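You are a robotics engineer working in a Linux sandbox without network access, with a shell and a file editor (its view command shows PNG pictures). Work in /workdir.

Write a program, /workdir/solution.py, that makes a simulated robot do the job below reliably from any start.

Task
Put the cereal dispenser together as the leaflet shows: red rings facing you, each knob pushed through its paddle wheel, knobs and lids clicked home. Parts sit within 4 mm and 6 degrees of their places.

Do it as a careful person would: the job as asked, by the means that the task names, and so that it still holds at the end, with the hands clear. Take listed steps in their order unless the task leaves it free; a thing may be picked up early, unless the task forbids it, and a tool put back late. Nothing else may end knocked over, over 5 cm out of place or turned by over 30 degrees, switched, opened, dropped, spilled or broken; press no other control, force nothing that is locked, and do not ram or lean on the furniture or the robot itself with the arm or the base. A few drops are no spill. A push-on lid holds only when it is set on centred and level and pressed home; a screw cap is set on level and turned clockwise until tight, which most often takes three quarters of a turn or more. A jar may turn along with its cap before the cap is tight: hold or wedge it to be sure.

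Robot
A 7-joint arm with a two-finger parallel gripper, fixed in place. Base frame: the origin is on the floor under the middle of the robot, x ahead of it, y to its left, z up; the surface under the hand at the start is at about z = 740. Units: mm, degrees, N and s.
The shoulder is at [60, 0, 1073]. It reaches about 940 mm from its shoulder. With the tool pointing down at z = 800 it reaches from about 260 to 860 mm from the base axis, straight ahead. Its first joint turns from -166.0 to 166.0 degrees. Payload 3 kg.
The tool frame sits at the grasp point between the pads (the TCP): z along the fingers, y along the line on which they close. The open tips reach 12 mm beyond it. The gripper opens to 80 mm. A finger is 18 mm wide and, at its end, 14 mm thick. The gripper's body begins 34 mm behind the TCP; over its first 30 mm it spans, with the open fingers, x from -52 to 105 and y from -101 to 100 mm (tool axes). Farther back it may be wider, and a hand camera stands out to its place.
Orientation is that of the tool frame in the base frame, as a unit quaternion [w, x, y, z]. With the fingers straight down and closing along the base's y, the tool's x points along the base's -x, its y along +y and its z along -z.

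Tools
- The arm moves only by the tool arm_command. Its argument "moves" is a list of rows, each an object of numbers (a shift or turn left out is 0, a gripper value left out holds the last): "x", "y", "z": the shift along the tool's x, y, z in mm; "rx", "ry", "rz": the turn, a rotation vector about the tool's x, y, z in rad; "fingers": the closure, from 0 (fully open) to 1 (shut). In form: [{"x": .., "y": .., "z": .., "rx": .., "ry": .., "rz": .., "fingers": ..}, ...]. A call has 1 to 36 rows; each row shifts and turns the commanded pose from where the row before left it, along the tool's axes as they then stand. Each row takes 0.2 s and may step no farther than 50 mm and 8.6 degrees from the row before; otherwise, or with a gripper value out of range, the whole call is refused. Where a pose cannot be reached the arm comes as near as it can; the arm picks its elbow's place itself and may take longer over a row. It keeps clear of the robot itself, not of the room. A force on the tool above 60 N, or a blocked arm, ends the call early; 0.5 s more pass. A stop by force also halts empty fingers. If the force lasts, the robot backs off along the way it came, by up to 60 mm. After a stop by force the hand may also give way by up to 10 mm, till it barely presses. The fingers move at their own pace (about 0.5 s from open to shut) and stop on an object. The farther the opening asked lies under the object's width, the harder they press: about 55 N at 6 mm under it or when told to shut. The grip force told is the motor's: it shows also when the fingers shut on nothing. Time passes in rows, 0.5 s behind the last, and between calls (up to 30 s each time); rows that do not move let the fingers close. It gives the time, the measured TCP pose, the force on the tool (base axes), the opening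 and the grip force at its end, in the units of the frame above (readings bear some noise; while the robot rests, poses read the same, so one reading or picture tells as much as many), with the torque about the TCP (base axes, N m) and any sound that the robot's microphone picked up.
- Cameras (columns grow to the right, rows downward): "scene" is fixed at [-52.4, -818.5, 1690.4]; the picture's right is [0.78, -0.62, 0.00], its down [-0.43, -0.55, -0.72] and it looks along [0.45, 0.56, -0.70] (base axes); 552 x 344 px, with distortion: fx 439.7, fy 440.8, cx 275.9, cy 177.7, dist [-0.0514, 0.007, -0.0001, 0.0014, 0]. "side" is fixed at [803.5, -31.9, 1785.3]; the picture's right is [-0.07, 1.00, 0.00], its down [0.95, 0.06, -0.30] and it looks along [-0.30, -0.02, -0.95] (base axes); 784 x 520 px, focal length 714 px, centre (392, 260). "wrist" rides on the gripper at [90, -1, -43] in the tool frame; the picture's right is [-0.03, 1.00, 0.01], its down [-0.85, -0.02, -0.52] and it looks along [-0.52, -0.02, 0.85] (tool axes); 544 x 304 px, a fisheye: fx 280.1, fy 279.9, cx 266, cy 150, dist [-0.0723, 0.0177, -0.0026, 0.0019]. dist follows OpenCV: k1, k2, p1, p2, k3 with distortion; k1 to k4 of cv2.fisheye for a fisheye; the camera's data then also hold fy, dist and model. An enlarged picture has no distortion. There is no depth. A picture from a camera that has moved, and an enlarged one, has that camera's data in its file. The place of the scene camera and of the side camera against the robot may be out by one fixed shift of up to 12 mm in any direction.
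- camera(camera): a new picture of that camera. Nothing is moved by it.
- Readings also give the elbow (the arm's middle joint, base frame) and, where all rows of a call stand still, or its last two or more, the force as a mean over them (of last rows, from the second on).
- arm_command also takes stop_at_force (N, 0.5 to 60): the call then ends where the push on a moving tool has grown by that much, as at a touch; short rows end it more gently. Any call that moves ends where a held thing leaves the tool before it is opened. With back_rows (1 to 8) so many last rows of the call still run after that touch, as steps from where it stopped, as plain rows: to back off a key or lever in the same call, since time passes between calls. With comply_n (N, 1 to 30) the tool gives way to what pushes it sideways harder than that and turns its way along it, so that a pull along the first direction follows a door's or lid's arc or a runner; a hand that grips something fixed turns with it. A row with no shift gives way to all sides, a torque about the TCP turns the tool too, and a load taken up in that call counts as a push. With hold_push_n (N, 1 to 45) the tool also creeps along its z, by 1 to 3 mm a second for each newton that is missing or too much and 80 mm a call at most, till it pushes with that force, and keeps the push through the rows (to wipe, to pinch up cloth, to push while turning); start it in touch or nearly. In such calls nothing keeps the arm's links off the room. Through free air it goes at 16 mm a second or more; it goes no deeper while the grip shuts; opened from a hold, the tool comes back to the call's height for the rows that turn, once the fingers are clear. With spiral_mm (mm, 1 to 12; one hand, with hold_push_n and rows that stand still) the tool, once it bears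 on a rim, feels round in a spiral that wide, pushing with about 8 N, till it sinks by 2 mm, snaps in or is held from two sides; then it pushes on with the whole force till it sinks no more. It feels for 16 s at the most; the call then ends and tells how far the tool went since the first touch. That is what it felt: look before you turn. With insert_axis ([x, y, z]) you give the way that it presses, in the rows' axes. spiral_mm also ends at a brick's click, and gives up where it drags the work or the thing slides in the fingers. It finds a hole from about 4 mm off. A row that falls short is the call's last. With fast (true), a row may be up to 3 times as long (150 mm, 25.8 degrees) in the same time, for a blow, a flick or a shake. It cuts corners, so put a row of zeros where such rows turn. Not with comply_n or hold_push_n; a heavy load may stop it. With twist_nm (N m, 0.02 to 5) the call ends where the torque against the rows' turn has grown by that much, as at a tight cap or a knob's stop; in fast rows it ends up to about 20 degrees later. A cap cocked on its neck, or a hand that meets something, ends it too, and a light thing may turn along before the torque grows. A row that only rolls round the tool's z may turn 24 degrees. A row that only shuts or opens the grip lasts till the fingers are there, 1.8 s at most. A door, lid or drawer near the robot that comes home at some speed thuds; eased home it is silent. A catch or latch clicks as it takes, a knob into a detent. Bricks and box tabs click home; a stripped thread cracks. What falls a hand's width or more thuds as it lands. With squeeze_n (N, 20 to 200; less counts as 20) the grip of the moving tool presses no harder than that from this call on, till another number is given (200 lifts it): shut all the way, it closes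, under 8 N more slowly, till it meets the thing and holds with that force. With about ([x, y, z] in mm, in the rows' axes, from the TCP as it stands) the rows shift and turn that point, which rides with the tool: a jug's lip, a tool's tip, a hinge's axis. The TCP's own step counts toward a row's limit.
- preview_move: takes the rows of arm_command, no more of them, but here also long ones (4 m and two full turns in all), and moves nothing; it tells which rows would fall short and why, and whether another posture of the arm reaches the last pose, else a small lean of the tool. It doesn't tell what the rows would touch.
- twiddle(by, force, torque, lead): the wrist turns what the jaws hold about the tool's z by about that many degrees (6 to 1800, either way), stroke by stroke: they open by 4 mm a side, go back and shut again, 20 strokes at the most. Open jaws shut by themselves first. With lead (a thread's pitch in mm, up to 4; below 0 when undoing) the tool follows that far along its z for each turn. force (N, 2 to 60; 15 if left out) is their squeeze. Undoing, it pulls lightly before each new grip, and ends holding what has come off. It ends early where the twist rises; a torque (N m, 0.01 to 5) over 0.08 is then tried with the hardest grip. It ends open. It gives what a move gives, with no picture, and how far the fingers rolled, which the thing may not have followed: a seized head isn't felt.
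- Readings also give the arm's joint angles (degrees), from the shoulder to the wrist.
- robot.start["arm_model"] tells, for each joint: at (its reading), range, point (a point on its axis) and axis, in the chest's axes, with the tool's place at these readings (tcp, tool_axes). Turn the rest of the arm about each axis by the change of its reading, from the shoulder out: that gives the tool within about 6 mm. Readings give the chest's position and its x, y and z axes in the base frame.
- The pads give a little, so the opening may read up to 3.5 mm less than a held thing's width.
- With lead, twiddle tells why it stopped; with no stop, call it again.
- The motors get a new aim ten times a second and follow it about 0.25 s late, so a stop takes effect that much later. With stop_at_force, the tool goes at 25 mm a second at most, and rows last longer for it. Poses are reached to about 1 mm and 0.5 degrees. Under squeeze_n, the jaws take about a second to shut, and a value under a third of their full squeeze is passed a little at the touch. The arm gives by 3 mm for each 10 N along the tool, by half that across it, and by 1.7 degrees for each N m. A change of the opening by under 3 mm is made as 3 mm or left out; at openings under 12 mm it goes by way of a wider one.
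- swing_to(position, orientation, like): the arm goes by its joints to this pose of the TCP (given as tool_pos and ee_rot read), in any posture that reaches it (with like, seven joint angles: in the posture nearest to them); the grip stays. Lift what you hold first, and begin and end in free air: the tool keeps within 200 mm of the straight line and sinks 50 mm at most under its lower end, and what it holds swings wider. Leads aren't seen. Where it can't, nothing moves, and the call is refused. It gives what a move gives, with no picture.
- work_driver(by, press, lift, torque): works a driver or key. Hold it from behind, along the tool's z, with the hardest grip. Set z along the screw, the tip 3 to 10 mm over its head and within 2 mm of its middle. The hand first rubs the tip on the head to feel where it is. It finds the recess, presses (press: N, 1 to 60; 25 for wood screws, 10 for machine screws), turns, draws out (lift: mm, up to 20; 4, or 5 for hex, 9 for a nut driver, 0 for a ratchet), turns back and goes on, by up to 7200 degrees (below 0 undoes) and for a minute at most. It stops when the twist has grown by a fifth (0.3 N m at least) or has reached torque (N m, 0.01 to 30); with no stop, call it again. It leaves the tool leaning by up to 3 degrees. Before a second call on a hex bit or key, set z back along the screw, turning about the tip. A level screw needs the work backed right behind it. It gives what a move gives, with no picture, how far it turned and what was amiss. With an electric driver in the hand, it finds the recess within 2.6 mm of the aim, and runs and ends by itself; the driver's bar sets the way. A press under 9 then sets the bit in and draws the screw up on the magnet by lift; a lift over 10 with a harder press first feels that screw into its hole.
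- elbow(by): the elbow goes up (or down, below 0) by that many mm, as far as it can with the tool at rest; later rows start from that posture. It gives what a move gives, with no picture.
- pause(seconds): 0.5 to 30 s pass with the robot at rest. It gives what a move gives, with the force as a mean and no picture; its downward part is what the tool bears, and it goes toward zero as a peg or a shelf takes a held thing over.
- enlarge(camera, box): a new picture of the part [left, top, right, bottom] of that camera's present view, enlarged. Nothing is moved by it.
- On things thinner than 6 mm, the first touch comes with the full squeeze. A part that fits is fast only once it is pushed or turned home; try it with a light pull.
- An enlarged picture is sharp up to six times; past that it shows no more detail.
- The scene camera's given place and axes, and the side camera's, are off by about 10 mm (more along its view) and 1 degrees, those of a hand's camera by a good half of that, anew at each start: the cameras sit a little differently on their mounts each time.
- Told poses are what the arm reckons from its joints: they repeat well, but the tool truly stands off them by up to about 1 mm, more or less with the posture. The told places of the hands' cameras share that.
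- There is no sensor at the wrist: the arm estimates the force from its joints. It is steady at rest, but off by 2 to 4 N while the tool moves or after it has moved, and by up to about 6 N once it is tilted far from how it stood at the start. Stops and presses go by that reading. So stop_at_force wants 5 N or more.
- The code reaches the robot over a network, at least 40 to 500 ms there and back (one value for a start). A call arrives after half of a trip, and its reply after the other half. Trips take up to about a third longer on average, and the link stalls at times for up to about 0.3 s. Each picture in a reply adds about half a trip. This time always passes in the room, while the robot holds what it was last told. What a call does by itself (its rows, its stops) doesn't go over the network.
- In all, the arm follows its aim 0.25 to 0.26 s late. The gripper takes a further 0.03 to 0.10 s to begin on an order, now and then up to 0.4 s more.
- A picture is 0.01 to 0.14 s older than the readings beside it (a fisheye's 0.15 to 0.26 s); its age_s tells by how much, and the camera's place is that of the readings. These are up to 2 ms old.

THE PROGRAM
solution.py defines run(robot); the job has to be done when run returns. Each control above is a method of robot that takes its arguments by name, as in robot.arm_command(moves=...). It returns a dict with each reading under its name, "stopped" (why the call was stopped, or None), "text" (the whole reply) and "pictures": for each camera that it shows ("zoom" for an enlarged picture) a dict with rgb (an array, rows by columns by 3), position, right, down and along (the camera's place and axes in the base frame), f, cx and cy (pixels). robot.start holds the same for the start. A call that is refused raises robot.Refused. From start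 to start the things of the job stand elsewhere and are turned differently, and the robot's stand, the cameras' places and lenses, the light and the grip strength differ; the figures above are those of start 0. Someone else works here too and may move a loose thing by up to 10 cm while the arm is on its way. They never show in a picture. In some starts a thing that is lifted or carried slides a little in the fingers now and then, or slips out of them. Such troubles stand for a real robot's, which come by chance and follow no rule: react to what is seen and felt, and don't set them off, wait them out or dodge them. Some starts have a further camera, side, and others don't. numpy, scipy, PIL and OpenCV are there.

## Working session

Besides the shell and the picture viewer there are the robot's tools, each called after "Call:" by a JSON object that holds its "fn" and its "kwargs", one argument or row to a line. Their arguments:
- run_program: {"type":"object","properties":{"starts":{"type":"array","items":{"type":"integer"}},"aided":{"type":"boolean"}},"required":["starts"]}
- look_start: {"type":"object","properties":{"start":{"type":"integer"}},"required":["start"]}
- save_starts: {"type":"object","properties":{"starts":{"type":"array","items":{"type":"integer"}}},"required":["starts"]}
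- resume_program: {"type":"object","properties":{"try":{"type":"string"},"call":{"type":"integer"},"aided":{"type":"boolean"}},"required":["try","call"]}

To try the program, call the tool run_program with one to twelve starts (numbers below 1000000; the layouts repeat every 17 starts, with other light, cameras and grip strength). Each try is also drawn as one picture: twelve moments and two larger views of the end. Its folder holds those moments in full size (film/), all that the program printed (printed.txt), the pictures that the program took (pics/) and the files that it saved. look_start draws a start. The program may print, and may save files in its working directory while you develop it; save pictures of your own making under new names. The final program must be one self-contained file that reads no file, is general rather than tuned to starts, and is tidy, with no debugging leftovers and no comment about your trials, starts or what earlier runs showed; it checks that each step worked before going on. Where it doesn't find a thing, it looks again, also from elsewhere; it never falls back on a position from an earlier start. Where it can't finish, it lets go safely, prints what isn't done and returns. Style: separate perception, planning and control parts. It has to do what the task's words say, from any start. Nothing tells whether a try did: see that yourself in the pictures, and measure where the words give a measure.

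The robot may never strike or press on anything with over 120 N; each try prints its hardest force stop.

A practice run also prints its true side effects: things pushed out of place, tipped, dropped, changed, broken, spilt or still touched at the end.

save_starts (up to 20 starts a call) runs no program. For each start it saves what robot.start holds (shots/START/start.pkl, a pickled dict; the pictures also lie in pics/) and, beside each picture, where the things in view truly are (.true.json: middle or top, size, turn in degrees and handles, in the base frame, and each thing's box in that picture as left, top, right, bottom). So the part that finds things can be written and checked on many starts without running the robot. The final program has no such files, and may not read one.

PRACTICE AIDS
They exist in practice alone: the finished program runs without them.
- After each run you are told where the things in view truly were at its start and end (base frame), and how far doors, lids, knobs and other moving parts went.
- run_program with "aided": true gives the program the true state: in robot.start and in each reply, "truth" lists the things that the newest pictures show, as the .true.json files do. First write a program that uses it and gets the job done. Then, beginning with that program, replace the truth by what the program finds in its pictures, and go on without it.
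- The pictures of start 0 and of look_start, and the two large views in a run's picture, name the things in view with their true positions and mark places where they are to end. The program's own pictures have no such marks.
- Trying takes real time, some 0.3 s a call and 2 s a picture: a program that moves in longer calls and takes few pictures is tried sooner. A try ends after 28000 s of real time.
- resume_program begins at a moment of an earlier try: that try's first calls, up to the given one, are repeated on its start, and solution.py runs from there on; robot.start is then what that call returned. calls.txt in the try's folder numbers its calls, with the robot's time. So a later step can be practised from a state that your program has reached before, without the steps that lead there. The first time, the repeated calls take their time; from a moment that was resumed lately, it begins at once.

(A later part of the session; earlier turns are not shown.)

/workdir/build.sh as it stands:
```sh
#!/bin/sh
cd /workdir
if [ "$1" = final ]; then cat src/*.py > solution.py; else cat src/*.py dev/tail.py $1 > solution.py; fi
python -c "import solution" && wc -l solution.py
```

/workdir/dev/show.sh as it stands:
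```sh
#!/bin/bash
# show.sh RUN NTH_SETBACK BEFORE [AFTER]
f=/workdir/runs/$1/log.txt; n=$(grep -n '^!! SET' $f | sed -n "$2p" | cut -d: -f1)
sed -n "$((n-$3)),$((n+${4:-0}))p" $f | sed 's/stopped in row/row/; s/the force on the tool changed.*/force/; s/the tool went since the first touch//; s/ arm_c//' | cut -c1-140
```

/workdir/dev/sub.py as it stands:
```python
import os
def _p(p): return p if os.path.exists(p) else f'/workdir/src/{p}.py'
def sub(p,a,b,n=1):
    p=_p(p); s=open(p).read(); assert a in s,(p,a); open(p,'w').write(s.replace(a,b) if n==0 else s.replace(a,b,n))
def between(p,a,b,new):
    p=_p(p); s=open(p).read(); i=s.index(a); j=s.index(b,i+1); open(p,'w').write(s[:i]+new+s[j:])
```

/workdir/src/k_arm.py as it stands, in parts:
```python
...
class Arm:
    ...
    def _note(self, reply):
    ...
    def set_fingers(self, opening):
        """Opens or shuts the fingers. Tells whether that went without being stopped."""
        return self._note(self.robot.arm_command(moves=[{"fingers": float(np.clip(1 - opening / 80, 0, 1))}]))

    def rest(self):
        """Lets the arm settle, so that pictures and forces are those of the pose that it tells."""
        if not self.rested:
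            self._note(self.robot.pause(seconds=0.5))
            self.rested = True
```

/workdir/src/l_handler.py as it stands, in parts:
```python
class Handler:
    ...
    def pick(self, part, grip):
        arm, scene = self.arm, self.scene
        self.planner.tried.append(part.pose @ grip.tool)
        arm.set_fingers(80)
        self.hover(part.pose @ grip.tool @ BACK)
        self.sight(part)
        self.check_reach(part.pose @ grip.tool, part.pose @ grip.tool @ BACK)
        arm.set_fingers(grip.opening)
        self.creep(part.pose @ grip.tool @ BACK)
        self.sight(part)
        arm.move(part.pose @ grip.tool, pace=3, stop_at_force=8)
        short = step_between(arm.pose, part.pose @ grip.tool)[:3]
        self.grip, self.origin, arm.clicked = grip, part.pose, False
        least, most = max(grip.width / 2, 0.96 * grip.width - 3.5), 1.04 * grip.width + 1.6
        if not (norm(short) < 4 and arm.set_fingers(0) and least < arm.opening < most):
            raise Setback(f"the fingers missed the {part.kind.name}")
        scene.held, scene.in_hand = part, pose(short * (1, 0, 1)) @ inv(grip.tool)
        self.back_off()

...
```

```bash
cd /workdir && grep "press_home\|fit_tray arm_c stop7\|tap_home" runs/073_start254/log.txt runs/074_start243/log.txt runs/073_start243/log.txt | sed 's/runs.//; s/.log.txt://' | cut -c1-150; python - <<'E'
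for s in (254,243):
    A,B=[[l.split() for l in open(f'runs/{r}_start{s}/calls.txt')] for r in ('072','073')]
    d=lambda X,i:float(X[i][1])-float(X[i-1][1])
    o=[]
    for i in range(1,min(len(A),len(B))):
        if A[i][3]!=B[i][3]: o.append(f'diverge at {i+1}'); break
        if A[i][3]=='arm_command' and d(B,i)<2.5 and d(B,i)-d(A,i)>0.3: o.append(f'{i+1}: {d(A,i):.1f} vs {d(B,i):.1f}')
    print(s,o)
E
grep -A9 "== crumb" runs/073_start254/log.txt | tail -3 | cut -c1-110; grep -A9 "== crumb" runs/073_start243/log.txt | tail -3 | cut -c1-110
```

```text
073_start254  154 t275 install/fit_tray arm_c stop7 [479.7, -108.8, 777.5] F [0.3, 2.4, -1.9] w 79.7 q3=25 stopped in row 18: the force on the tool ch
073_start254  326 t543 fit_knob/press_home arm_c  [528.1, -54.0, 900.7] F [-2.8, -0.1, -1.9] w 44.6  
073_start254  356 t601 fit_knob/press_home arm_c  [510.7, -174.6, 900.1] F [-0.1, 1.6, -2.1] w 44.6  
073_start254  451 t774 fit_lid/press_home arm_c stop19 [574.2, -61.8, 1068.9] F [1.6, 0.4, 1.4] w 23.6 q3=17 stopped in row 6: the force on the tool c
073_start254  452 t777 fit_lid/press_home arm_c stop34 [573.7, -61.6, 1067.4] F [0.2, 0.7, 1.3] w 23.6 q3=16 heard: snap | stopped in row 10: the forc
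073_start254  453 t778 fit_lid/press_home arm_c  [573.3, -62.1, 1067.6] F [2.7, 0.2, -1.4] w 23.6 q3=16 
073_start254  484 t834 fit_lid/press_home arm_c stop13 [557.7, -180.9, 1070.2] F [1.1, -0.4, 0.4] w 23.9  stopped in row 5: the force on the tool chan
073_start254  485 t837 fit_lid/press_home arm_c stop35 [558.6, -181.6, 1070.5] F [1.6, -1.6, 0.8] w 23.9  stopped in row 10: the force on the tool cha
073_start254  486 t841 fit_lid/press_home arm_c stop49 [558.3, -181.6, 1069.2] F [2.1, -1.5, 3.1] w 23.9  heard: snap | stopped in row 13: the force o
073_start254  487 t842 fit_lid/press_home arm_c  [557.8, -181.3, 1069.1] F [2.5, -1.7, 2.7] w 23.9  
074_start243  263 t1198 fit_lid/press_home arm_c stop19 [627.7, 242.9, 1055.4] F [-5.0, -3.2, 18.3] w 22.4  heard: snap
074_start243  264 t1200 fit_lid/press_home arm_c  [627.7, 242.8, 1055.4] F [-1.3, -1.0, 1.1] w 22.4  
074_start243  295 t1256 fit_lid/press_home arm_c stop11 [628.0, 123.5, 1057.3] F [-0.2, -1.3, 1.1] w 22.8  heard: snap | stopped in row 4: the force o
074_start243  296 t1258 fit_lid/press_home arm_c  [627.6, 122.8, 1057.2] F [0.0, -0.5, 0.4] w 22.8  
073_start243  147 t271 install/fit_tray arm_c stop7 [542.7, 182.9, 775.0] F [0.3, 0.6, 0.5] w 79.9 q3=-20 stopped in row 18: the force on the tool cha
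073_start243  331 t568 fit_knob/press_home arm_c  [580.8, 242.1, 893.7] F [-2.4, 0.5, 0.7] w 43.2  
073_start243  360 t615 fit_knob/press_home arm_c  [580.2, 124.4, 893.4] F [-1.1, -1.4, 0.0] w 43.2  
254 ['261: 1.4 vs 2.1', '327: 1.1 vs 1.6', 'diverge at 387']
243 ['12: 1.3 vs 2.1', '51: 1.1 vs 1.8', '81: 1.2 vs 1.6', '280: 1.5 vs 2.2', 'diverge at 379']
  139 t244 fetch/pick arm_c stop8 [347.2, -171.8, 756.9] F [-0.2, 0.6, 1.0] w 23.2  stopped in row 14: the for
  140 t245 fetch/pick arm_c  [347.3, -171.7, 757.3] F [0.7, 0.1, -0.6] w 3.1  
  141 t246 pick/back_off arm_c  [347.1, -173.0, 801.9] F [2.2, -0.3, -6.2] w 3.1  
  132 t240 fetch/pick arm_c stop8 [353.7, 2.9, 754.6] F [0.8, -0.1, 3.1] w 22.4  stopped in row 14: the force 
  133 t241 fetch/pick arm_c  [353.7, 3.0, 754.7] F [-2.0, 0.3, 7.6] w 3.0  
  134 t243 pick/back_off arm_c  [353.1, 2.1, 799.8] F [0.8, 0.7, -4.1] w 3.0  
```

```bash
cd /workdir && cat > /tmp/x.py <<'E'

def run(robot):
    def f(v,**k):
        t0=robot.pause(seconds=0.5)['time']; r=robot.arm_command(moves=[{'fingers':v}],**k); print(v,k,round(r['time']-t0,2),r['width'],r['finger_force'])
    def probe(**k):
        r=robot.arm_command(moves=[{'fingers':1,'x':0.5}],**k); print('  one moving row',k,r['width'])
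    for k in ({},dict(squeeze_n=100),{},dict(squeeze_n=60),dict(squeeze_n=20),dict(squeeze_n=200)):
        f(1,**k); f(0); probe(**k); f(0)
E
./build.sh /tmp/x.py
```

```text
2116 solution.py
```

Call:
{"fn": "resume_program", "kwargs": {
  "try": "073_start246",
  "call": 1
}}

```text
start 246: the program ran to its end; ended at 64 s after 42 calls; force stops 0; side effects: none; picture: runs/075_start246/film.png
truly, at the start (base frame, mm): dispenser stand middle [564.0, 233.0, 793.0], turned -81.0 degrees; crumb tray middle [380.0, 252.0, 741.0], turned -86.0 degrees; chute middle [273.0, 449.0, 764.0], turned -77.0 degrees; paddle wheel middle [395.0, 522.0, 764.0], turned 97.0 degrees; clear hopper middle [758.0, 535.0, 804.0], turned -175.0 degrees; chute middle [336.0, 637.0, 764.0], turned -81.0 degrees; paddle wheel middle [405.0, 437.0, 764.0], turned 97.0 degrees; clear hopper middle [526.0, 621.0, 804.0], turned -4.0 degrees; wing knob middle [403.0, 80.0, 740.0], turned -41.0 degrees; square lid middle [670.0, 3.0, 750.0], turned 98.0 degrees; wing knob middle [477.0, 11.0, 740.0], turned -63.0 degrees; square lid middle [532.0, -50.0, 750.0], turned -133.0 degrees; wheel rest middle [400.0, 480.0, 739.0], turned -83.0 degrees
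truly, at the end (base frame, mm): dispenser stand middle [564.0, 233.0, 793.0], turned -81.0 degrees; crumb tray middle [380.0, 252.0, 741.0], turned -86.0 degrees; chute middle [273.0, 449.0, 764.0], turned -77.0 degrees; paddle wheel middle [395.0, 522.0, 764.0], turned 97.0 degrees; clear hopper middle [758.0, 535.0, 804.0], turned -175.0 degrees; chute middle [336.0, 637.0, 764.0], turned -81.0 degrees; paddle wheel middle [405.0, 437.0, 764.0], turned 97.0 degrees; clear hopper middle [526.0, 621.0, 804.0], turned -4.0 degrees; wing knob middle [403.0, 80.0, 740.0], turned -41.0 degrees; square lid middle [670.0, 3.0, 750.0], turned 98.0 degrees; wing knob middle [477.0, 11.0, 740.0], turned -63.0 degrees; square lid middle [532.0, -50.0, 750.0], turned -133.0 degrees; wheel rest middle [400.0, 480.0, 739.0], turned -83.0 degrees
1 {} 1.1 0.0 47.2
0 {} 1.4 80.0 0.2
  one moving row {} 0.0
0 {} 1.4 80.0 0.0
1 {'squeeze_n': 100} 1.3 0.0 47.4
0 {} 1.3 79.2 0.0
  one moving row {'squeeze_n': 100} 0.0
0 {} 1.3 80.0 0.0
1 {} 1.4 0.0 46.8
0 {} 1.3 79.5 0.0
  one moving row {} 0.0
0 {} 1.3 80.0 0.0
1 {'squeeze_n': 60} 1.6 0.0 47.2
0 {} 1.3 79.5 0.1
  one moving row {'squeeze_n': 60} 0.0
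0 {} 1.3 79.8 0.1
1 {'squeeze_n': 20} 5.8 0.0 16.7
0 {} 1.4 80.0 0.1
  one moving row {'squeeze_n': 20} 0.0
0 {} 1.3 80.0 0.1
1 {'squeeze_n': 200} 1.3 0.0 47.1
0 {} 1.4 79.5 0.0
  one moving row {'squeeze_n': 200} 0.0
0 {} 1.4 79.5 0.0
```

```bash
cd /workdir && cat > /tmp/x.py <<'E'

def run(robot):
    def f(w,**k):
        r0=robot.pause(seconds=0.5); r=robot.arm_command(moves=[{'fingers':1-w/80}],**k); print(r0['width'],'->',w,k,round(r['time']-r0['time'],2),r['width'],r['finger_force'],r['contact_force'],r['stopped'])
    robot.arm_command(moves=[{'z':-2.5}])
    f(0,squeeze_n=20); f(0,squeeze_n=200); f(23); f(0); f(23); f(0,squeeze_n=20); f(0,squeeze_n=200); f(23)
    robot.arm_command(moves=[{'z':-20}]*2)
    f(0,squeeze_n=20); f(80); f(40); f(0); f(80,squeeze_n=200); f(40); f(0)
E
./build.sh /tmp/x.py
```

```text
2116 solution.py
```

Call:
{"fn": "resume_program", "kwargs": {
  "try": "073_start246",
  "call": 130
}}

```text
start 246: the program ran to its end; ended at 276 s after 32 calls; force stops 0; side effects: none; picture: runs/076_start246/film.png
truly, at the start (base frame, mm): dispenser stand middle [564.0, 233.0, 793.0], turned -81.0 degrees; crumb tray middle [380.0, 252.0, 741.0], turned -86.0 degrees; chute middle [273.0, 449.0, 764.0], turned -77.0 degrees; paddle wheel middle [395.0, 522.0, 764.0], turned 97.0 degrees; clear hopper middle [758.0, 535.0, 804.0], turned -175.0 degrees; chute middle [336.0, 637.0, 764.0], turned -81.0 degrees; paddle wheel middle [405.0, 437.0, 764.0], turned 97.0 degrees; clear hopper middle [526.0, 621.0, 804.0], turned -4.0 degrees; wing knob middle [403.0, 80.0, 740.0], turned -41.0 degrees; square lid middle [670.0, 3.0, 750.0], turned 98.0 degrees; wing knob middle [477.0, 11.0, 740.0], turned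 -63.0 degrees; square lid middle [532.0, -50.0, 750.0], turned -133.0 degrees; wheel rest middle [400.0, 480.0, 739.0], turned -83.0 degrees
truly, at the end (base frame, mm): dispenser stand middle [564.0, 233.0, 793.0], turned -81.0 degrees; crumb tray middle [380.0, 252.0, 741.0], turned -86.0 degrees; paddle wheel middle [395.0, 522.0, 764.0], turned 97.0 degrees; clear hopper middle [758.0, 535.0, 804.0], turned -175.0 degrees; chute middle [336.0, 637.0, 764.0], turned -81.0 degrees; paddle wheel middle [405.0, 437.0, 764.0], turned 97.0 degrees; clear hopper middle [526.0, 621.0, 804.0], turned -4.0 degrees; wing knob middle [403.0, 80.0, 740.0], turned -41.0 degrees; square lid middle [670.0, 3.0, 750.0], turned 98.0 degrees; wing knob middle [477.0, 11.0, 740.0], turned -63.0 degrees; square lid middle [532.0, -50.0, 750.0], turned -133.0 degrees; wheel rest middle [400.0, 480.0, 739.0], turned -83.0 degrees; thumb nut middle [429.0, -189.0, 741.0], turned -23.0 degrees; thumb nut middle [520.0, -253.0, 741.0], turned -41.0 degrees
22.9 -> 0 {'squeeze_n': 20} 2.4 3.2 19.6 [-0.1, -1.8, 2.1] None
3.2 -> 0 {'squeeze_n': 200} 1.5 2.9 61.9 [0.4, -0.5, -0.7] None
2.9 -> 23 {} 1.2 22.9 0.0 [0.2, -0.1, -0.3] None
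22.9 -> 0 {} 1.2 2.9 61.8 [0.3, -0.2, 0.1] None
2.9 -> 23 {} 1.2 22.9 0.0 [0.2, -0.2, -0.4] None
22.9 -> 0 {'squeeze_n': 20} 2.5 3.2 19.6 [0.6, -0.6, -0.5] None
3.2 -> 0 {'squeeze_n': 200} 0.9 2.9 62.2 [0.5, 0.1, 0.8] None
2.9 -> 23 {} 1.4 22.9 0.0 [1.0, 0.3, 0.0] None
22.9 -> 0 {'squeeze_n': 20} 2.0 0.0 16.4 [1.3, -1.2, -2.2] None
0.0 -> 80 {} 1.4 80.0 0.0 [1.5, -1.3, -2.3] None
80.0 -> 40 {} 3.2 40.9 0.0 [1.5, -1.4, -2.3] None
40.9 -> 0 {} 3.1 0.0 14.7 [1.5, -1.4, -2.3] None
0.0 -> 80 {'squeeze_n': 200} 1.3 80.0 0.2 [1.4, -1.3, -2.3] None
80.0 -> 40 {} 1.1 40.0 0.1 [1.4, -1.4, -2.3] None
40.0 -> 0 {} 1.1 0.0 47.1 [1.5, -1.3, -2.3] None
```

```bash
cd /workdir && cat > /tmp/e.py <<'E'
exec(open('/workdir/dev/sub.py').read())
sub('k_arm','''        """Opens or shuts the fingers. Tells whether that went without being stopped."""
        return self._note(self.robot.arm_command(moves=[{"fingers": float(np.clip(1 - opening / 80, 0, 1))}]))
''','''        self._note(self.robot.arm_command(moves=[{"fingers": float(np.clip(1 - opening / 80, 0, 1))}]))

    def grasp(self):
        """Shuts the fingers gently, lest a grazing tip jar the arm, then firmly. Tells whether nothing stopped them."""
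        return all(self._note(self.robot.arm_command(moves=[{"fingers": 1}], squeeze_n=force)) for force in (20, 200))
''')
sub('l_handler','norm(short) < 4 and arm.set_fingers(0) and','norm(short) < 4 and arm.grasp() and')
E
python /tmp/e.py; grep -n "set_fingers" src/*.py | grep -v "^\S* *\(self\.\)\?arm.set_fingers\|def " ; awk 'length>120' src/*.py; ./build.sh; cp -r src old/src_077
```

```text
2111 solution.py
```

Call:
{"fn": "run_program", "kwargs": {
  "starts": [255,256,257,258,259,260,261,262,263,264,265,266]
}}

```text
start 255: the program ran to its end; ended at 1380 s after 800 calls; force stops 0; side effects: none; picture: runs/077_start255/film.png
truly, at the start (base frame, mm): dispenser stand middle [599.0, -103.0, 798.0], turned -96.0 degrees; crumb tray middle [417.0, -48.0, 749.0], turned 81.0 degrees; chute middle [417.0, 179.0, 770.0], turned -95.0 degrees; paddle wheel middle [549.0, 245.0, 770.0], turned 87.0 degrees; clear hopper middle [658.0, 156.0, 808.0], turned -23.0 degrees; chute middle [461.0, 256.0, 770.0], turned -74.0 degrees; paddle wheel middle [544.0, 165.0, 770.0], turned 87.0 degrees; clear hopper middle [669.0, 302.0, 808.0], turned 43.0 degrees; wing knob middle [389.0, -242.0, 748.0], turned -118.0 degrees; square lid middle [595.0, -339.0, 757.0], turned -96.0 degrees; wing knob middle [317.0, -316.0, 748.0], turned -92.0 degrees; square lid middle [425.0, -343.0, 757.0], turned -105.0 degrees; wheel rest middle [547.0, 205.0, 746.0], turned -93.0 degrees; leaflet middle [817.0, -271.0, 868.0], turned -94.0 degrees
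truly, at the end (base frame, mm): dispenser stand middle [609.0, -104.0, 798.0], turned -96.0 degrees; crumb tray middle [599.0, -102.0, 765.0], turned 84.0 degrees; chute middle [618.0, -49.0, 865.0], turned -96.0 degrees; paddle wheel middle [618.0, -49.0, 882.0], turned 84.0 degrees; clear hopper middle [606.0, -160.0, 956.0], turned -4.0 degrees; chute middle [606.0, -160.0, 865.0], turned -94.0 degrees; paddle wheel middle [607.0, -160.0, 882.0], turned 86.0 degrees; clear hopper middle [618.0, -49.0, 956.0], turned -5.0 degrees; wing knob middle [600.0, -47.0, 882.0], turned -96.0 degrees; square lid middle [606.0, -160.0, 1033.0], turned -93.0 degrees; wing knob middle [588.0, -159.0, 882.0], turned -94.0 degrees; square lid middle [618.0, -49.0, 1033.0], turned -5.0 degrees
Setback: the hopper does not go into its seat.
Setback: the lid does not go into its seat.
Setback: the hopper does not go into its seat.
The dispenser is put together.

start 256: the program ran to its end; ended at 905 s after 593 calls; force stops 0; side effects: none; picture: runs/077_start256/film.png
truly, at the start (base frame, mm): dispenser stand middle [699.0, 111.0, 799.0], turned -76.0 degrees; crumb tray middle [506.0, 79.0, 753.0], turned -94.0 degrees; chute middle [515.0, 244.0, 773.0], turned -113.0 degrees; paddle wheel middle [550.0, 393.0, 773.0], turned 86.0 degrees; clear hopper middle [896.0, 204.0, 808.0], turned -143.0 degrees; chute middle [464.0, 411.0, 773.0], turned -105.0 degrees; paddle wheel middle [545.0, 318.0, 773.0], turned 86.0 degrees; clear hopper middle [682.0, 434.0, 808.0], turned 82.0 degrees; wing knob middle [448.0, -68.0, 752.0], turned -92.0 degrees; square lid middle [689.0, -116.0, 761.0], turned 150.0 degrees; wing knob middle [512.0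, -130.0, 752.0], turned -99.0 degrees; square lid middle [577.0, -239.0, 761.0], turned -171.0 degrees; wheel rest middle [547.0, 355.0, 751.0], turned -94.0 degrees
truly, at the end (base frame, mm): dispenser stand middle [701.0, 112.0, 799.0], turned -76.0 degrees; crumb tray middle [691.0, 111.0, 768.0], turned -76.0 degrees; chute middle [716.0, 61.0, 862.0], turned -76.0 degrees; paddle wheel middle [692.0, 164.0, 877.0], turned 104.0 degrees; clear hopper middle [691.0, 164.0, 947.0], turned -166.0 degrees; chute middle [691.0, 164.0, 862.0], turned -76.0 degrees; paddle wheel middle [717.0, 61.0, 877.0], turned -76.0 degrees; clear hopper middle [716.0, 61.0, 947.0], turned 105.0 degrees; wing knob middle [675.0, 160.0, 878.0], turned -76.0 degrees; square lid middle [691.0, 164.0, 1018.0], turned -167.0 degrees; wing knob middle [700.0, 57.0, 878.0], turned -76.0 degrees; square lid middle [716.0, 61.0, 1018.0], turned -75.0 degrees
Setback: the crumb tray is not where it was.
The dispenser is put together.

start 257: the program ran to its end; ended at 1094 s after 679 calls; force stops 0; side effects: none; picture: runs/077_start257/film.png
truly, at the start (base frame, mm): dispenser stand middle [522.0, 242.0, 798.0], turned -83.0 degrees; crumb tray middle [356.0, 185.0, 746.0], turned -75.0 degrees; chute middle [314.0, 401.0, 768.0], turned -46.0 degrees; paddle wheel middle [410.0, 512.0, 768.0], turned 103.0 degrees; clear hopper middle [528.0, 498.0, 808.0], turned -2.0 degrees; chute middle [272.0, 537.0, 768.0], turned -119.0 degrees; paddle wheel middle [430.0, 429.0, 768.0], turned 103.0 degrees; clear hopper middle [555.0, 626.0, 808.0], turned 8.0 degrees; wing knob middle [412.0, 38.0, 744.0], turned -35.0 degrees; square lid middle [569.0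, 31.0, 754.0], turned -91.0 degrees; wing knob middle [409.0, -62.0, 744.0], turned -85.0 degrees; square lid middle [524.0, -146.0, 754.0], turned -113.0 degrees; wheel rest middle [420.0, 471.0, 743.0], turned -77.0 degrees
truly, at the end (base frame, mm): dispenser stand middle [527.0, 242.0, 798.0], turned -82.0 degrees; crumb tray middle [515.0, 240.0, 763.0], turned -82.0 degrees; chute middle [538.0, 183.0, 870.0], turned -83.0 degrees; paddle wheel middle [538.0, 183.0, 888.0], turned 97.0 degrees; clear hopper middle [539.0, 184.0, 967.0], turned 7.0 degrees; chute middle [521.0, 301.0, 870.0], turned -82.0 degrees; paddle wheel middle [522.0, 301.0, 888.0], turned 98.0 degrees; clear hopper middle [520.0, 300.0, 967.0], turned -82.0 degrees; wing knob middle [519.0, 181.0, 888.0], turned -83.0 degrees; square lid middle [539.0, 184.0, 1049.0], turned -83.0 degrees; wing knob middle [502.0, 298.0, 888.0], turned -82.0 degrees; square lid middle [520.0, 300.0, 1049.0], turned -82.0 degrees
Setback: the chute is not where it was.
The dispenser is put together.

start 258: the program ran to its end; ended at 753 s after 520 calls; force stops 0; side effects: none; picture: runs/077_start258/film.png
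truly, at the start (base frame, mm): dispenser stand middle [745.0, -10.0, 800.0], turned 76.0 degrees; crumb tray middle [574.0, 90.0, 751.0], turned -83.0 degrees; chute middle [508.0, 280.0, 773.0], turned -85.0 degrees; paddle wheel middle [680.0, 363.0, 773.0], turned 103.0 degrees; clear hopper middle [884.0, 381.0, 810.0], turned 92.0 degrees; chute middle [587.0, 455.0, 773.0], turned -113.0 degrees; paddle wheel middle [698.0, 285.0, 773.0], turned 103.0 degrees; clear hopper middle [754.0, 470.0, 810.0], turned 110.0 degrees; wing knob middle [540.0, -87.0, 750.0], turned -105.0 degrees; square lid middle [718.0, -282.0, 759.0], turned 37.0 degrees; wing knob middle [554.0, -171.0, 750.0], turned -109.0 degrees; square lid middle [448.0, -233.0, 759.0], turned 172.0 degrees
truly, at the end (base frame, mm): dispenser stand middle [745.0, -11.0, 800.0], turned -104.0 degrees; crumb tray middle [735.0, -8.0, 768.0], turned -104.0 degrees; chute middle [735.0, -66.0, 869.0], turned -104.0 degrees; paddle wheel middle [763.0, 44.0, 885.0], turned 76.0 degrees; clear hopper middle [762.0, 44.0, 960.0], turned -14.0 degrees; chute middle [762.0, 44.0, 869.0], turned -104.0 degrees; paddle wheel middle [736.0, -66.0, 885.0], turned 76.0 degrees; clear hopper middle [734.0, -66.0, 960.0], turned -14.0 degrees; wing knob middle [744.0, 48.0, 886.0], turned -104.0 degrees; square lid middle [762.0, 44.0, 1037.0], turned 76.0 degrees; wing knob middle [717.0, -62.0, 886.0], turned -104.0 degrees; square lid middle [734.0, -66.0, 1037.0], turned -104.0 degrees
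The dispenser is put together.

start 259: the program ran to its end; ended at 788 s after 486 calls; force stops 0; side effects: none; picture: runs/077_start259/film.png
truly, at the start (base frame, mm): dispenser stand middle [694.0, 72.0, 804.0], turned -75.0 degrees; crumb tray middle [513.0, 32.0, 757.0], turned -62.0 degrees; chute middle [426.0, 266.0, 778.0], turned -79.0 degrees; paddle wheel middle [567.0, 344.0, 778.0], turned 82.0 degrees; clear hopper middle [834.0, 345.0, 814.0], turned 40.0 degrees; chute middle [560.0, 453.0, 778.0], turned -36.0 degrees; paddle wheel middle [561.0, 267.0, 778.0], turned 82.0 degrees; clear hopper middle [697.0, 453.0, 814.0], turned -154.0 degrees; wing knob middle [489.0, -129.0, 756.0], turned -72.0 degrees; square lid middle [760.0, -235.0, 765.0], turned -62.0 degrees; wing knob middle [545.0, -262.0, 756.0], turned -95.0 degrees; square lid middle [602.0, -171.0, 765.0], turned -105.0 degrees
truly, at the end (base frame, mm): dispenser stand middle [696.0, 73.0, 804.0], turned -75.0 degrees; crumb tray middle [686.0, 71.0, 773.0], turned -75.0 degrees; chute middle [713.0, 21.0, 871.0], turned -75.0 degrees; paddle wheel middle [714.0, 21.0, 887.0], turned -75.0 degrees; clear hopper middle [685.0, 126.0, 959.0], turned 15.0 degrees; chute middle [686.0, 126.0, 871.0], turned -75.0 degrees; paddle wheel middle [686.0, 127.0, 887.0], turned -75.0 degrees; clear hopper middle [712.0, 21.0, 959.0], turned -165.0 degrees; wing knob middle [668.0, 122.0, 887.0], turned -75.0 degrees; square lid middle [712.0, 21.0, 1034.0], turned 15.0 degrees; wing knob middle [695.0, 16.0, 887.0], turned -75.0 degrees; square lid middle [685.0, 126.0, 1034.0], turned -75.0 degrees
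The dispenser is put together.

start 260: the program ran to its end; ended at 5643 s after 2385 calls; force stops 0; side effects: none; picture: runs/077_start260/film.png
truly, at the start (base frame, mm): dispenser stand middle [624.0, 183.0, 798.0], turned -90.0 degrees; crumb tray middle [369.0, 113.0, 747.0], turned -76.0 degrees; chute middle [304.0, 290.0, 769.0], turned -50.0 degrees; paddle wheel middle [408.0, 449.0, 769.0], turned 81.0 degrees; clear hopper middle [525.0, 412.0, 809.0], turned -94.0 degrees; chute middle [274.0, 451.0, 769.0], turned -58.0 degrees; paddle wheel middle [395.0, 366.0, 769.0], turned 81.0 degrees; clear hopper middle [648.0, 411.0, 809.0], turned 4.0 degrees; wing knob middle [374.0, -68.0, 746.0], turned -106.0 degrees; square lid middle [662.0, -55.0, 756.0], turned -162.0 degrees; wing knob middle [468.0, -211.0, 746.0], turned -79.0 degrees; square lid middle [623.0, -204.0, 756.0], turned -174.0 degrees; wheel rest middle [402.0, 408.0, 745.0], turned -99.0 degrees
truly, at the end (base frame, mm): dispenser stand middle [624.0, 183.0, 798.0], turned -90.0 degrees; crumb tray middle [613.0, 185.0, 764.0], turned -90.0 degrees; chute middle [626.0, 124.0, 869.0], turned -91.0 degrees; paddle wheel middle [627.0, 242.0, 887.0], turned 90.0 degrees; clear hopper middle [525.0, 412.0, 809.0], turned -94.0 degrees; chute middle [627.0, 242.0, 869.0], turned -90.0 degrees; paddle wheel middle [626.0, 125.0, 886.0], turned 89.0 degrees; clear hopper middle [648.0, 411.0, 809.0], turned 4.0 degrees; wing knob middle [439.0, -25.0, 746.0], turned -116.0 degrees; square lid middle [662.0, -55.0, 756.0], turned -162.0 degrees; wing knob middle [456.0, -240.0, 746.0], turned -141.0 degrees; square lid middle [623.0, -204.0, 756.0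], turned -174.0 degrees
Setback: the fingers missed the wing knob.
Setback: the wing knob cannot be reached.
Setback: the wing knob cannot be reached.
Setback: the wing knob cannot be reached.
Setback: the wing knob cannot be reached.
Setback: the wing knob cannot be reached.
Setback: the wing knob cannot be reached.
Not done: wing knob (left), wing knob (right), hopper (right), hopper (left), lid (left), lid (right).

start 261: the program ran to its end; ended at 736 s after 499 calls; force stops 0; side effects: none; picture: runs/077_start261/film.png
truly, at the start (base frame, mm): dispenser stand middle [701.0, -6.0, 788.0], turned -99.0 degrees; crumb tray middle [521.0, 13.0, 743.0], turned -72.0 degrees; chute middle [498.0, 170.0, 763.0], turned -74.0 degrees; paddle wheel middle [600.0, 409.0, 763.0], turned 102.0 degrees; clear hopper middle [866.0, 278.0, 798.0], turned -139.0 degrees; chute middle [484.0, 317.0, 763.0], turned -91.0 degrees; paddle wheel middle [609.0, 334.0, 763.0], turned 99.0 degrees; clear hopper middle [698.0, 351.0, 798.0], turned 102.0 degrees; wing knob middle [466.0, -126.0, 742.0], turned -79.0 degrees; square lid middle [702.0, -242.0, 750.0], turned 125.0 degrees; wing knob middle [459.0, -241.0, 742.0], turned -67.0 degrees; square lid middle [592.0, -194.0, 750.0], turned 167.0 degrees; thumb nut middle [495.0, -380.0, 744.0], turned -98.0 degrees
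truly, at the end (base frame, mm): dispenser stand middle [701.0, -6.0, 788.0], turned -99.0 degrees; crumb tray middle [691.0, -4.0, 758.0], turned -99.0 degrees; chute middle [695.0, -58.0, 852.0], turned -99.0 degrees; paddle wheel middle [713.0, 45.0, 867.0], turned 81.0 degrees; clear hopper middle [711.0, 46.0, 936.0], turned 171.0 degrees; chute middle [712.0, 46.0, 852.0], turned -99.0 degrees; paddle wheel middle [696.0, -58.0, 867.0], turned 81.0 degrees; clear hopper middle [696.0, -58.0, 936.0], turned 81.0 degrees; wing knob middle [695.0, 48.0, 868.0], turned -99.0 degrees; square lid middle [696.0, -58.0, 1008.0], turned 170.0 degrees; wing knob middle [679.0, -55.0, 868.0], turned -99.0 degrees; square lid middle [711.0, 46.0, 1008.0], turned 171.0 degrees
The dispenser is put together.

start 262: the program ran to its end; ended at 892 s after 599 calls; force stops 0; side effects: none; picture: runs/077_start262/film.png
truly, at the start (base frame, mm): dispenser stand middle [736.0, 99.0, 804.0], turned -107.0 degrees; crumb tray middle [542.0, 179.0, 753.0], turned -98.0 degrees; chute middle [546.0, 341.0, 775.0], turned -88.0 degrees; paddle wheel middle [727.0, 382.0, 775.0], turned 58.0 degrees; clear hopper middle [894.0, 298.0, 815.0], turned 8.0 degrees; chute middle [584.0, 488.0, 775.0], turned -96.0 degrees; paddle wheel middle [681.0, 310.0, 775.0], turned 58.0 degrees; clear hopper middle [798.0, 494.0, 815.0], turned 159.0 degrees; wing knob middle [517.0, -5.0, 752.0], turned -117.0 degrees; square lid middle [757.0, -226.0, 761.0], turned 165.0 degrees; wing knob middle [501.0, -131.0, 752.0], turned -97.0 degrees; square lid middle [634.0, -158.0, 761.0], turned -89.0 degrees
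truly, at the end (base frame, mm): dispenser stand middle [736.0, 99.0, 804.0], turned -107.0 degrees; crumb tray middle [725.0, 102.0, 770.0], turned -107.0 degrees; chute middle [721.0, 41.0, 876.0], turned -107.0 degrees; paddle wheel middle [722.0, 41.0, 894.0], turned 73.0 degrees; clear hopper middle [722.0, 41.0, 972.0], turned -18.0 degrees; chute middle [757.0, 155.0, 876.0], turned -107.0 degrees; paddle wheel middle [758.0, 155.0, 894.0], turned 73.0 degrees; clear hopper middle [756.0, 155.0, 972.0], turned 73.0 degrees; wing knob middle [738.0, 161.0, 894.0], turned -107.0 degrees; square lid middle [722.0, 41.0, 1054.0], turned 162.0 degrees; wing knob middle [703.0, 47.0, 894.0], turned -107.0 degrees; square lid middle [756.0, 155.0, 1054.0], turned -108.0 degrees
Setback: the chute is not where it was.
The dispenser is put together.

start 263: the program ran to its end; ended at 890 s after 562 calls; force stops 0; side effects: none; picture: runs/077_start263/film.png
truly, at the start (base frame, mm): dispenser stand middle [564.0, 233.0, 793.0], turned -81.0 degrees; crumb tray middle [381.0, 252.0, 741.0], turned -86.0 degrees; chute middle [273.0, 449.0, 764.0], turned -77.0 degrees; paddle wheel middle [395.0, 522.0, 764.0], turned 97.0 degrees; clear hopper middle [759.0, 535.0, 804.0], turned -175.0 degrees; chute middle [336.0, 637.0, 764.0], turned -81.0 degrees; paddle wheel middle [405.0, 437.0, 764.0], turned 97.0 degrees; clear hopper middle [526.0, 621.0, 804.0], turned -4.0 degrees; wing knob middle [403.0, 80.0, 740.0], turned -41.0 degrees; square lid middle [670.0, 3.0, 750.0], turned 98.0 degrees; wing knob middle [477.0, 11.0, 740.0], turned -63.0 degrees; square lid middle [532.0, -50.0, 750.0], turned -133.0 degrees; wheel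 rest middle [400.0, 479.0, 739.0], turned -83.0 degrees
truly, at the end (base frame, mm): dispenser stand middle [569.0, 234.0, 793.0], turned -81.0 degrees; crumb tray middle [558.0, 232.0, 759.0], turned -81.0 degrees; chute middle [581.0, 175.0, 865.0], turned -81.0 degrees; paddle wheel middle [582.0, 175.0, 883.0], turned 99.0 degrees; clear hopper middle [563.0, 293.0, 962.0], turned 99.0 degrees; chute middle [563.0, 294.0, 865.0], turned -81.0 degrees; paddle wheel middle [564.0, 294.0, 883.0], turned 99.0 degrees; clear hopper middle [582.0, 176.0, 962.0], turned -81.0 degrees; wing knob middle [562.0, 172.0, 883.0], turned -81.0 degrees; square lid middle [582.0, 176.0, 1044.0], turned -171.0 degrees; wing knob middle [544.0, 290.0, 883.0], turned -81.0 degrees; square lid middle [563.0, 293.0, 1044.0], turned -80.0 degrees
The dispenser is put together.

start 264: the program ran to its end; ended at 747 s after 499 calls; force stops 0; side effects: none; picture: runs/077_start264/film.png
truly, at the start (base frame, mm): dispenser stand middle [550.0, 95.0, 803.0], turned -78.0 degrees; crumb tray middle [375.0, 49.0, 758.0], turned -78.0 degrees; chute middle [339.0, 262.0, 777.0], turned -64.0 degrees; paddle wheel middle [433.0, 368.0, 778.0], turned 101.0 degrees; clear hopper middle [623.0, 310.0, 813.0], turned 162.0 degrees; chute middle [322.0, 428.0, 777.0], turned -83.0 degrees; paddle wheel middle [447.0, 295.0, 778.0], turned 101.0 degrees; clear hopper middle [552.0, 431.0, 813.0], turned 84.0 degrees; wing knob middle [414.0, -93.0, 757.0], turned -87.0 degrees; square lid middle [551.0, -104.0, 765.0], turned -21.0 degrees; wing knob middle [373.0, -164.0, 757.0], turned -82.0 degrees; square lid middle [442.0, -251.0, 765.0], turned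 54.0 degrees; wheel rest middle [440.0, 331.0, 756.0], turned -79.0 degrees
truly, at the end (base frame, mm): dispenser stand middle [554.0, 96.0, 803.0], turned -78.0 degrees; crumb tray middle [544.0, 92.0, 773.0], turned 102.0 degrees; chute middle [567.0, 44.0, 866.0], turned -78.0 degrees; paddle wheel middle [545.0, 147.0, 882.0], turned 102.0 degrees; clear hopper middle [544.0, 147.0, 951.0], turned 102.0 degrees; chute middle [545.0, 147.0, 866.0], turned -78.0 degrees; paddle wheel middle [568.0, 44.0, 882.0], turned -78.0 degrees; clear hopper middle [568.0, 44.0, 951.0], turned 12.0 degrees; wing knob middle [528.0, 144.0, 882.0], turned -78.0 degrees; square lid middle [568.0, 44.0, 1023.0], turned 102.0 degrees; wing knob middle [550.0, 41.0, 882.0], turned -78.0 degrees; square lid middle [544.0, 147.0, 1023.0], turned 102.0 degrees
The dispenser is put together.

start 265: the program ran to its end; ended at 1073 s after 551 calls; force stops 0; side effects: none; picture: runs/077_start265/film.png
truly, at the start (base frame, mm): dispenser stand middle [672.0, 229.0, 803.0], turned -121.0 degrees; crumb tray middle [440.0, 263.0, 753.0], turned -64.0 degrees; chute middle [497.0, 478.0, 774.0], turned -92.0 degrees; paddle wheel middle [565.0, 563.0, 774.0], turned 136.0 degrees; clear hopper middle [436.0, 633.0, 813.0], turned -60.0 degrees; chute middle [364.0, 477.0, 774.0], turned -76.0 degrees; paddle wheel middle [624.0, 505.0, 774.0], turned -44.0 degrees; clear hopper middle [737.0, 494.0, 813.0], turned 84.0 degrees; wing knob middle [479.0, 70.0, 752.0], turned -94.0 degrees; square lid middle [746.0, -14.0, 761.0], turned -18.0 degrees; wing knob middle [582.0, -26.0, 752.0], turned -100.0 degrees; square lid middle [509.0, -116.0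, 761.0], turned 160.0 degrees; thumb nut middle [555.0, -227.0, 752.0], turned -96.0 degrees; thumb nut middle [624.0, -244.0, 752.0], turned -66.0 degrees; axle keeper middle [521.0, -335.0, 760.0], turned -32.0 degrees; long roller middle [708.0, -249.0, 771.0], turned 88.0 degrees
truly, at the end (base frame, mm): dispenser stand middle [672.0, 229.0, 803.0], turned -121.0 degrees; crumb tray middle [663.0, 235.0, 769.0], turned -121.0 degrees; chute middle [704.0, 278.0, 872.0], turned -119.0 degrees; paddle wheel middle [645.0, 179.0, 890.0], turned 59.0 degrees; clear hopper middle [645.0, 179.0, 966.0], turned -121.0 degrees; chute middle [645.0, 178.0, 872.0], turned -121.0 degrees; paddle wheel middle [704.0, 278.0, 890.0], turned -119.0 degrees; clear hopper middle [704.0, 278.0, 966.0], turned -29.0 degrees; wing knob middle [687.0, 287.0, 890.0], turned -119.0 degrees; square lid middle [645.0, 179.0, 1045.0], turned 60.0 degrees; wing knob middle [629.0, 188.0, 890.0], turned -121.0 degrees; square lid middle [704.0, 278.0, 1045.0], turned -120.0 degrees
Setback: the hopper is not where it was.
The dispenser is put together.

start 266: the program ran to its end; ended at 1045 s after 649 calls; force stops 1, the hardest at 60 N; side effects: none; picture: runs/077_start266/film.png
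truly, at the start (base frame, mm): dispenser stand middle [654.0, -87.0, 791.0], turned -86.0 degrees; crumb tray middle [463.0, -18.0, 742.0], turned -104.0 degrees; chute middle [443.0, 167.0, 763.0], turned -98.0 degrees; paddle wheel middle [601.0, 260.0, 763.0], turned 66.0 degrees; clear hopper middle [777.0, 115.0, 801.0], turned 108.0 degrees; chute middle [504.0, 295.0, 763.0], turned -111.0 degrees; paddle wheel middle [568.0, 187.0, 763.0], turned 66.0 degrees; clear hopper middle [713.0, 281.0, 801.0], turned -100.0 degrees; wing knob middle [410.0, -167.0, 741.0], turned -64.0 degrees; square lid middle [626.0, -339.0, 750.0], turned 95.0 degrees; wing knob middle [494.0, -295.0, 741.0], turned -96.0 degrees; square lid middle [468.0, -388.0, 750.0], turned 155.0 degrees; thumb nut middle [346.0, -458.0, 742.0], turned -127.0 degrees; thumb nut middle [447.0, -500.0, 742.0], turned -129.0 degrees; axle keeper middle [309.0, -571.0, 749.0], turned -96.0 degrees; long roller middle [502.0, -581.0, 760.0], turned 21.0 degrees
truly, at the end (base frame, mm): dispenser stand middle [654.0, -87.0, 791.0], turned -86.0 degrees; crumb tray middle [643.0, -89.0, 758.0], turned -86.0 degrees; chute middle [661.0, -143.0, 859.0], turned -86.0 degrees; paddle wheel middle [653.0, -31.0, 876.0], turned 94.0 degrees; clear hopper middle [661.0, -144.0, 950.0], turned 94.0 degrees; chute middle [652.0, -31.0, 859.0], turned -86.0 degrees; paddle wheel middle [662.0, -143.0, 876.0], turned -86.0 degrees; clear hopper middle [652.0, -31.0, 950.0], turned -176.0 degrees; wing knob middle [634.0, -32.0, 876.0], turned -86.0 degrees; square lid middle [661.0, -144.0, 1028.0], turned -176.0 degrees; wing knob middle [643.0, -144.0, 876.0], turned -86.0 degrees; square lid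 middle [652.0, -31.0, 1028.0], turned -86.0 degrees
Setback: the fingers missed the crumb tray.
Setback: the lid is not where it was.
The dispenser is put together.
```

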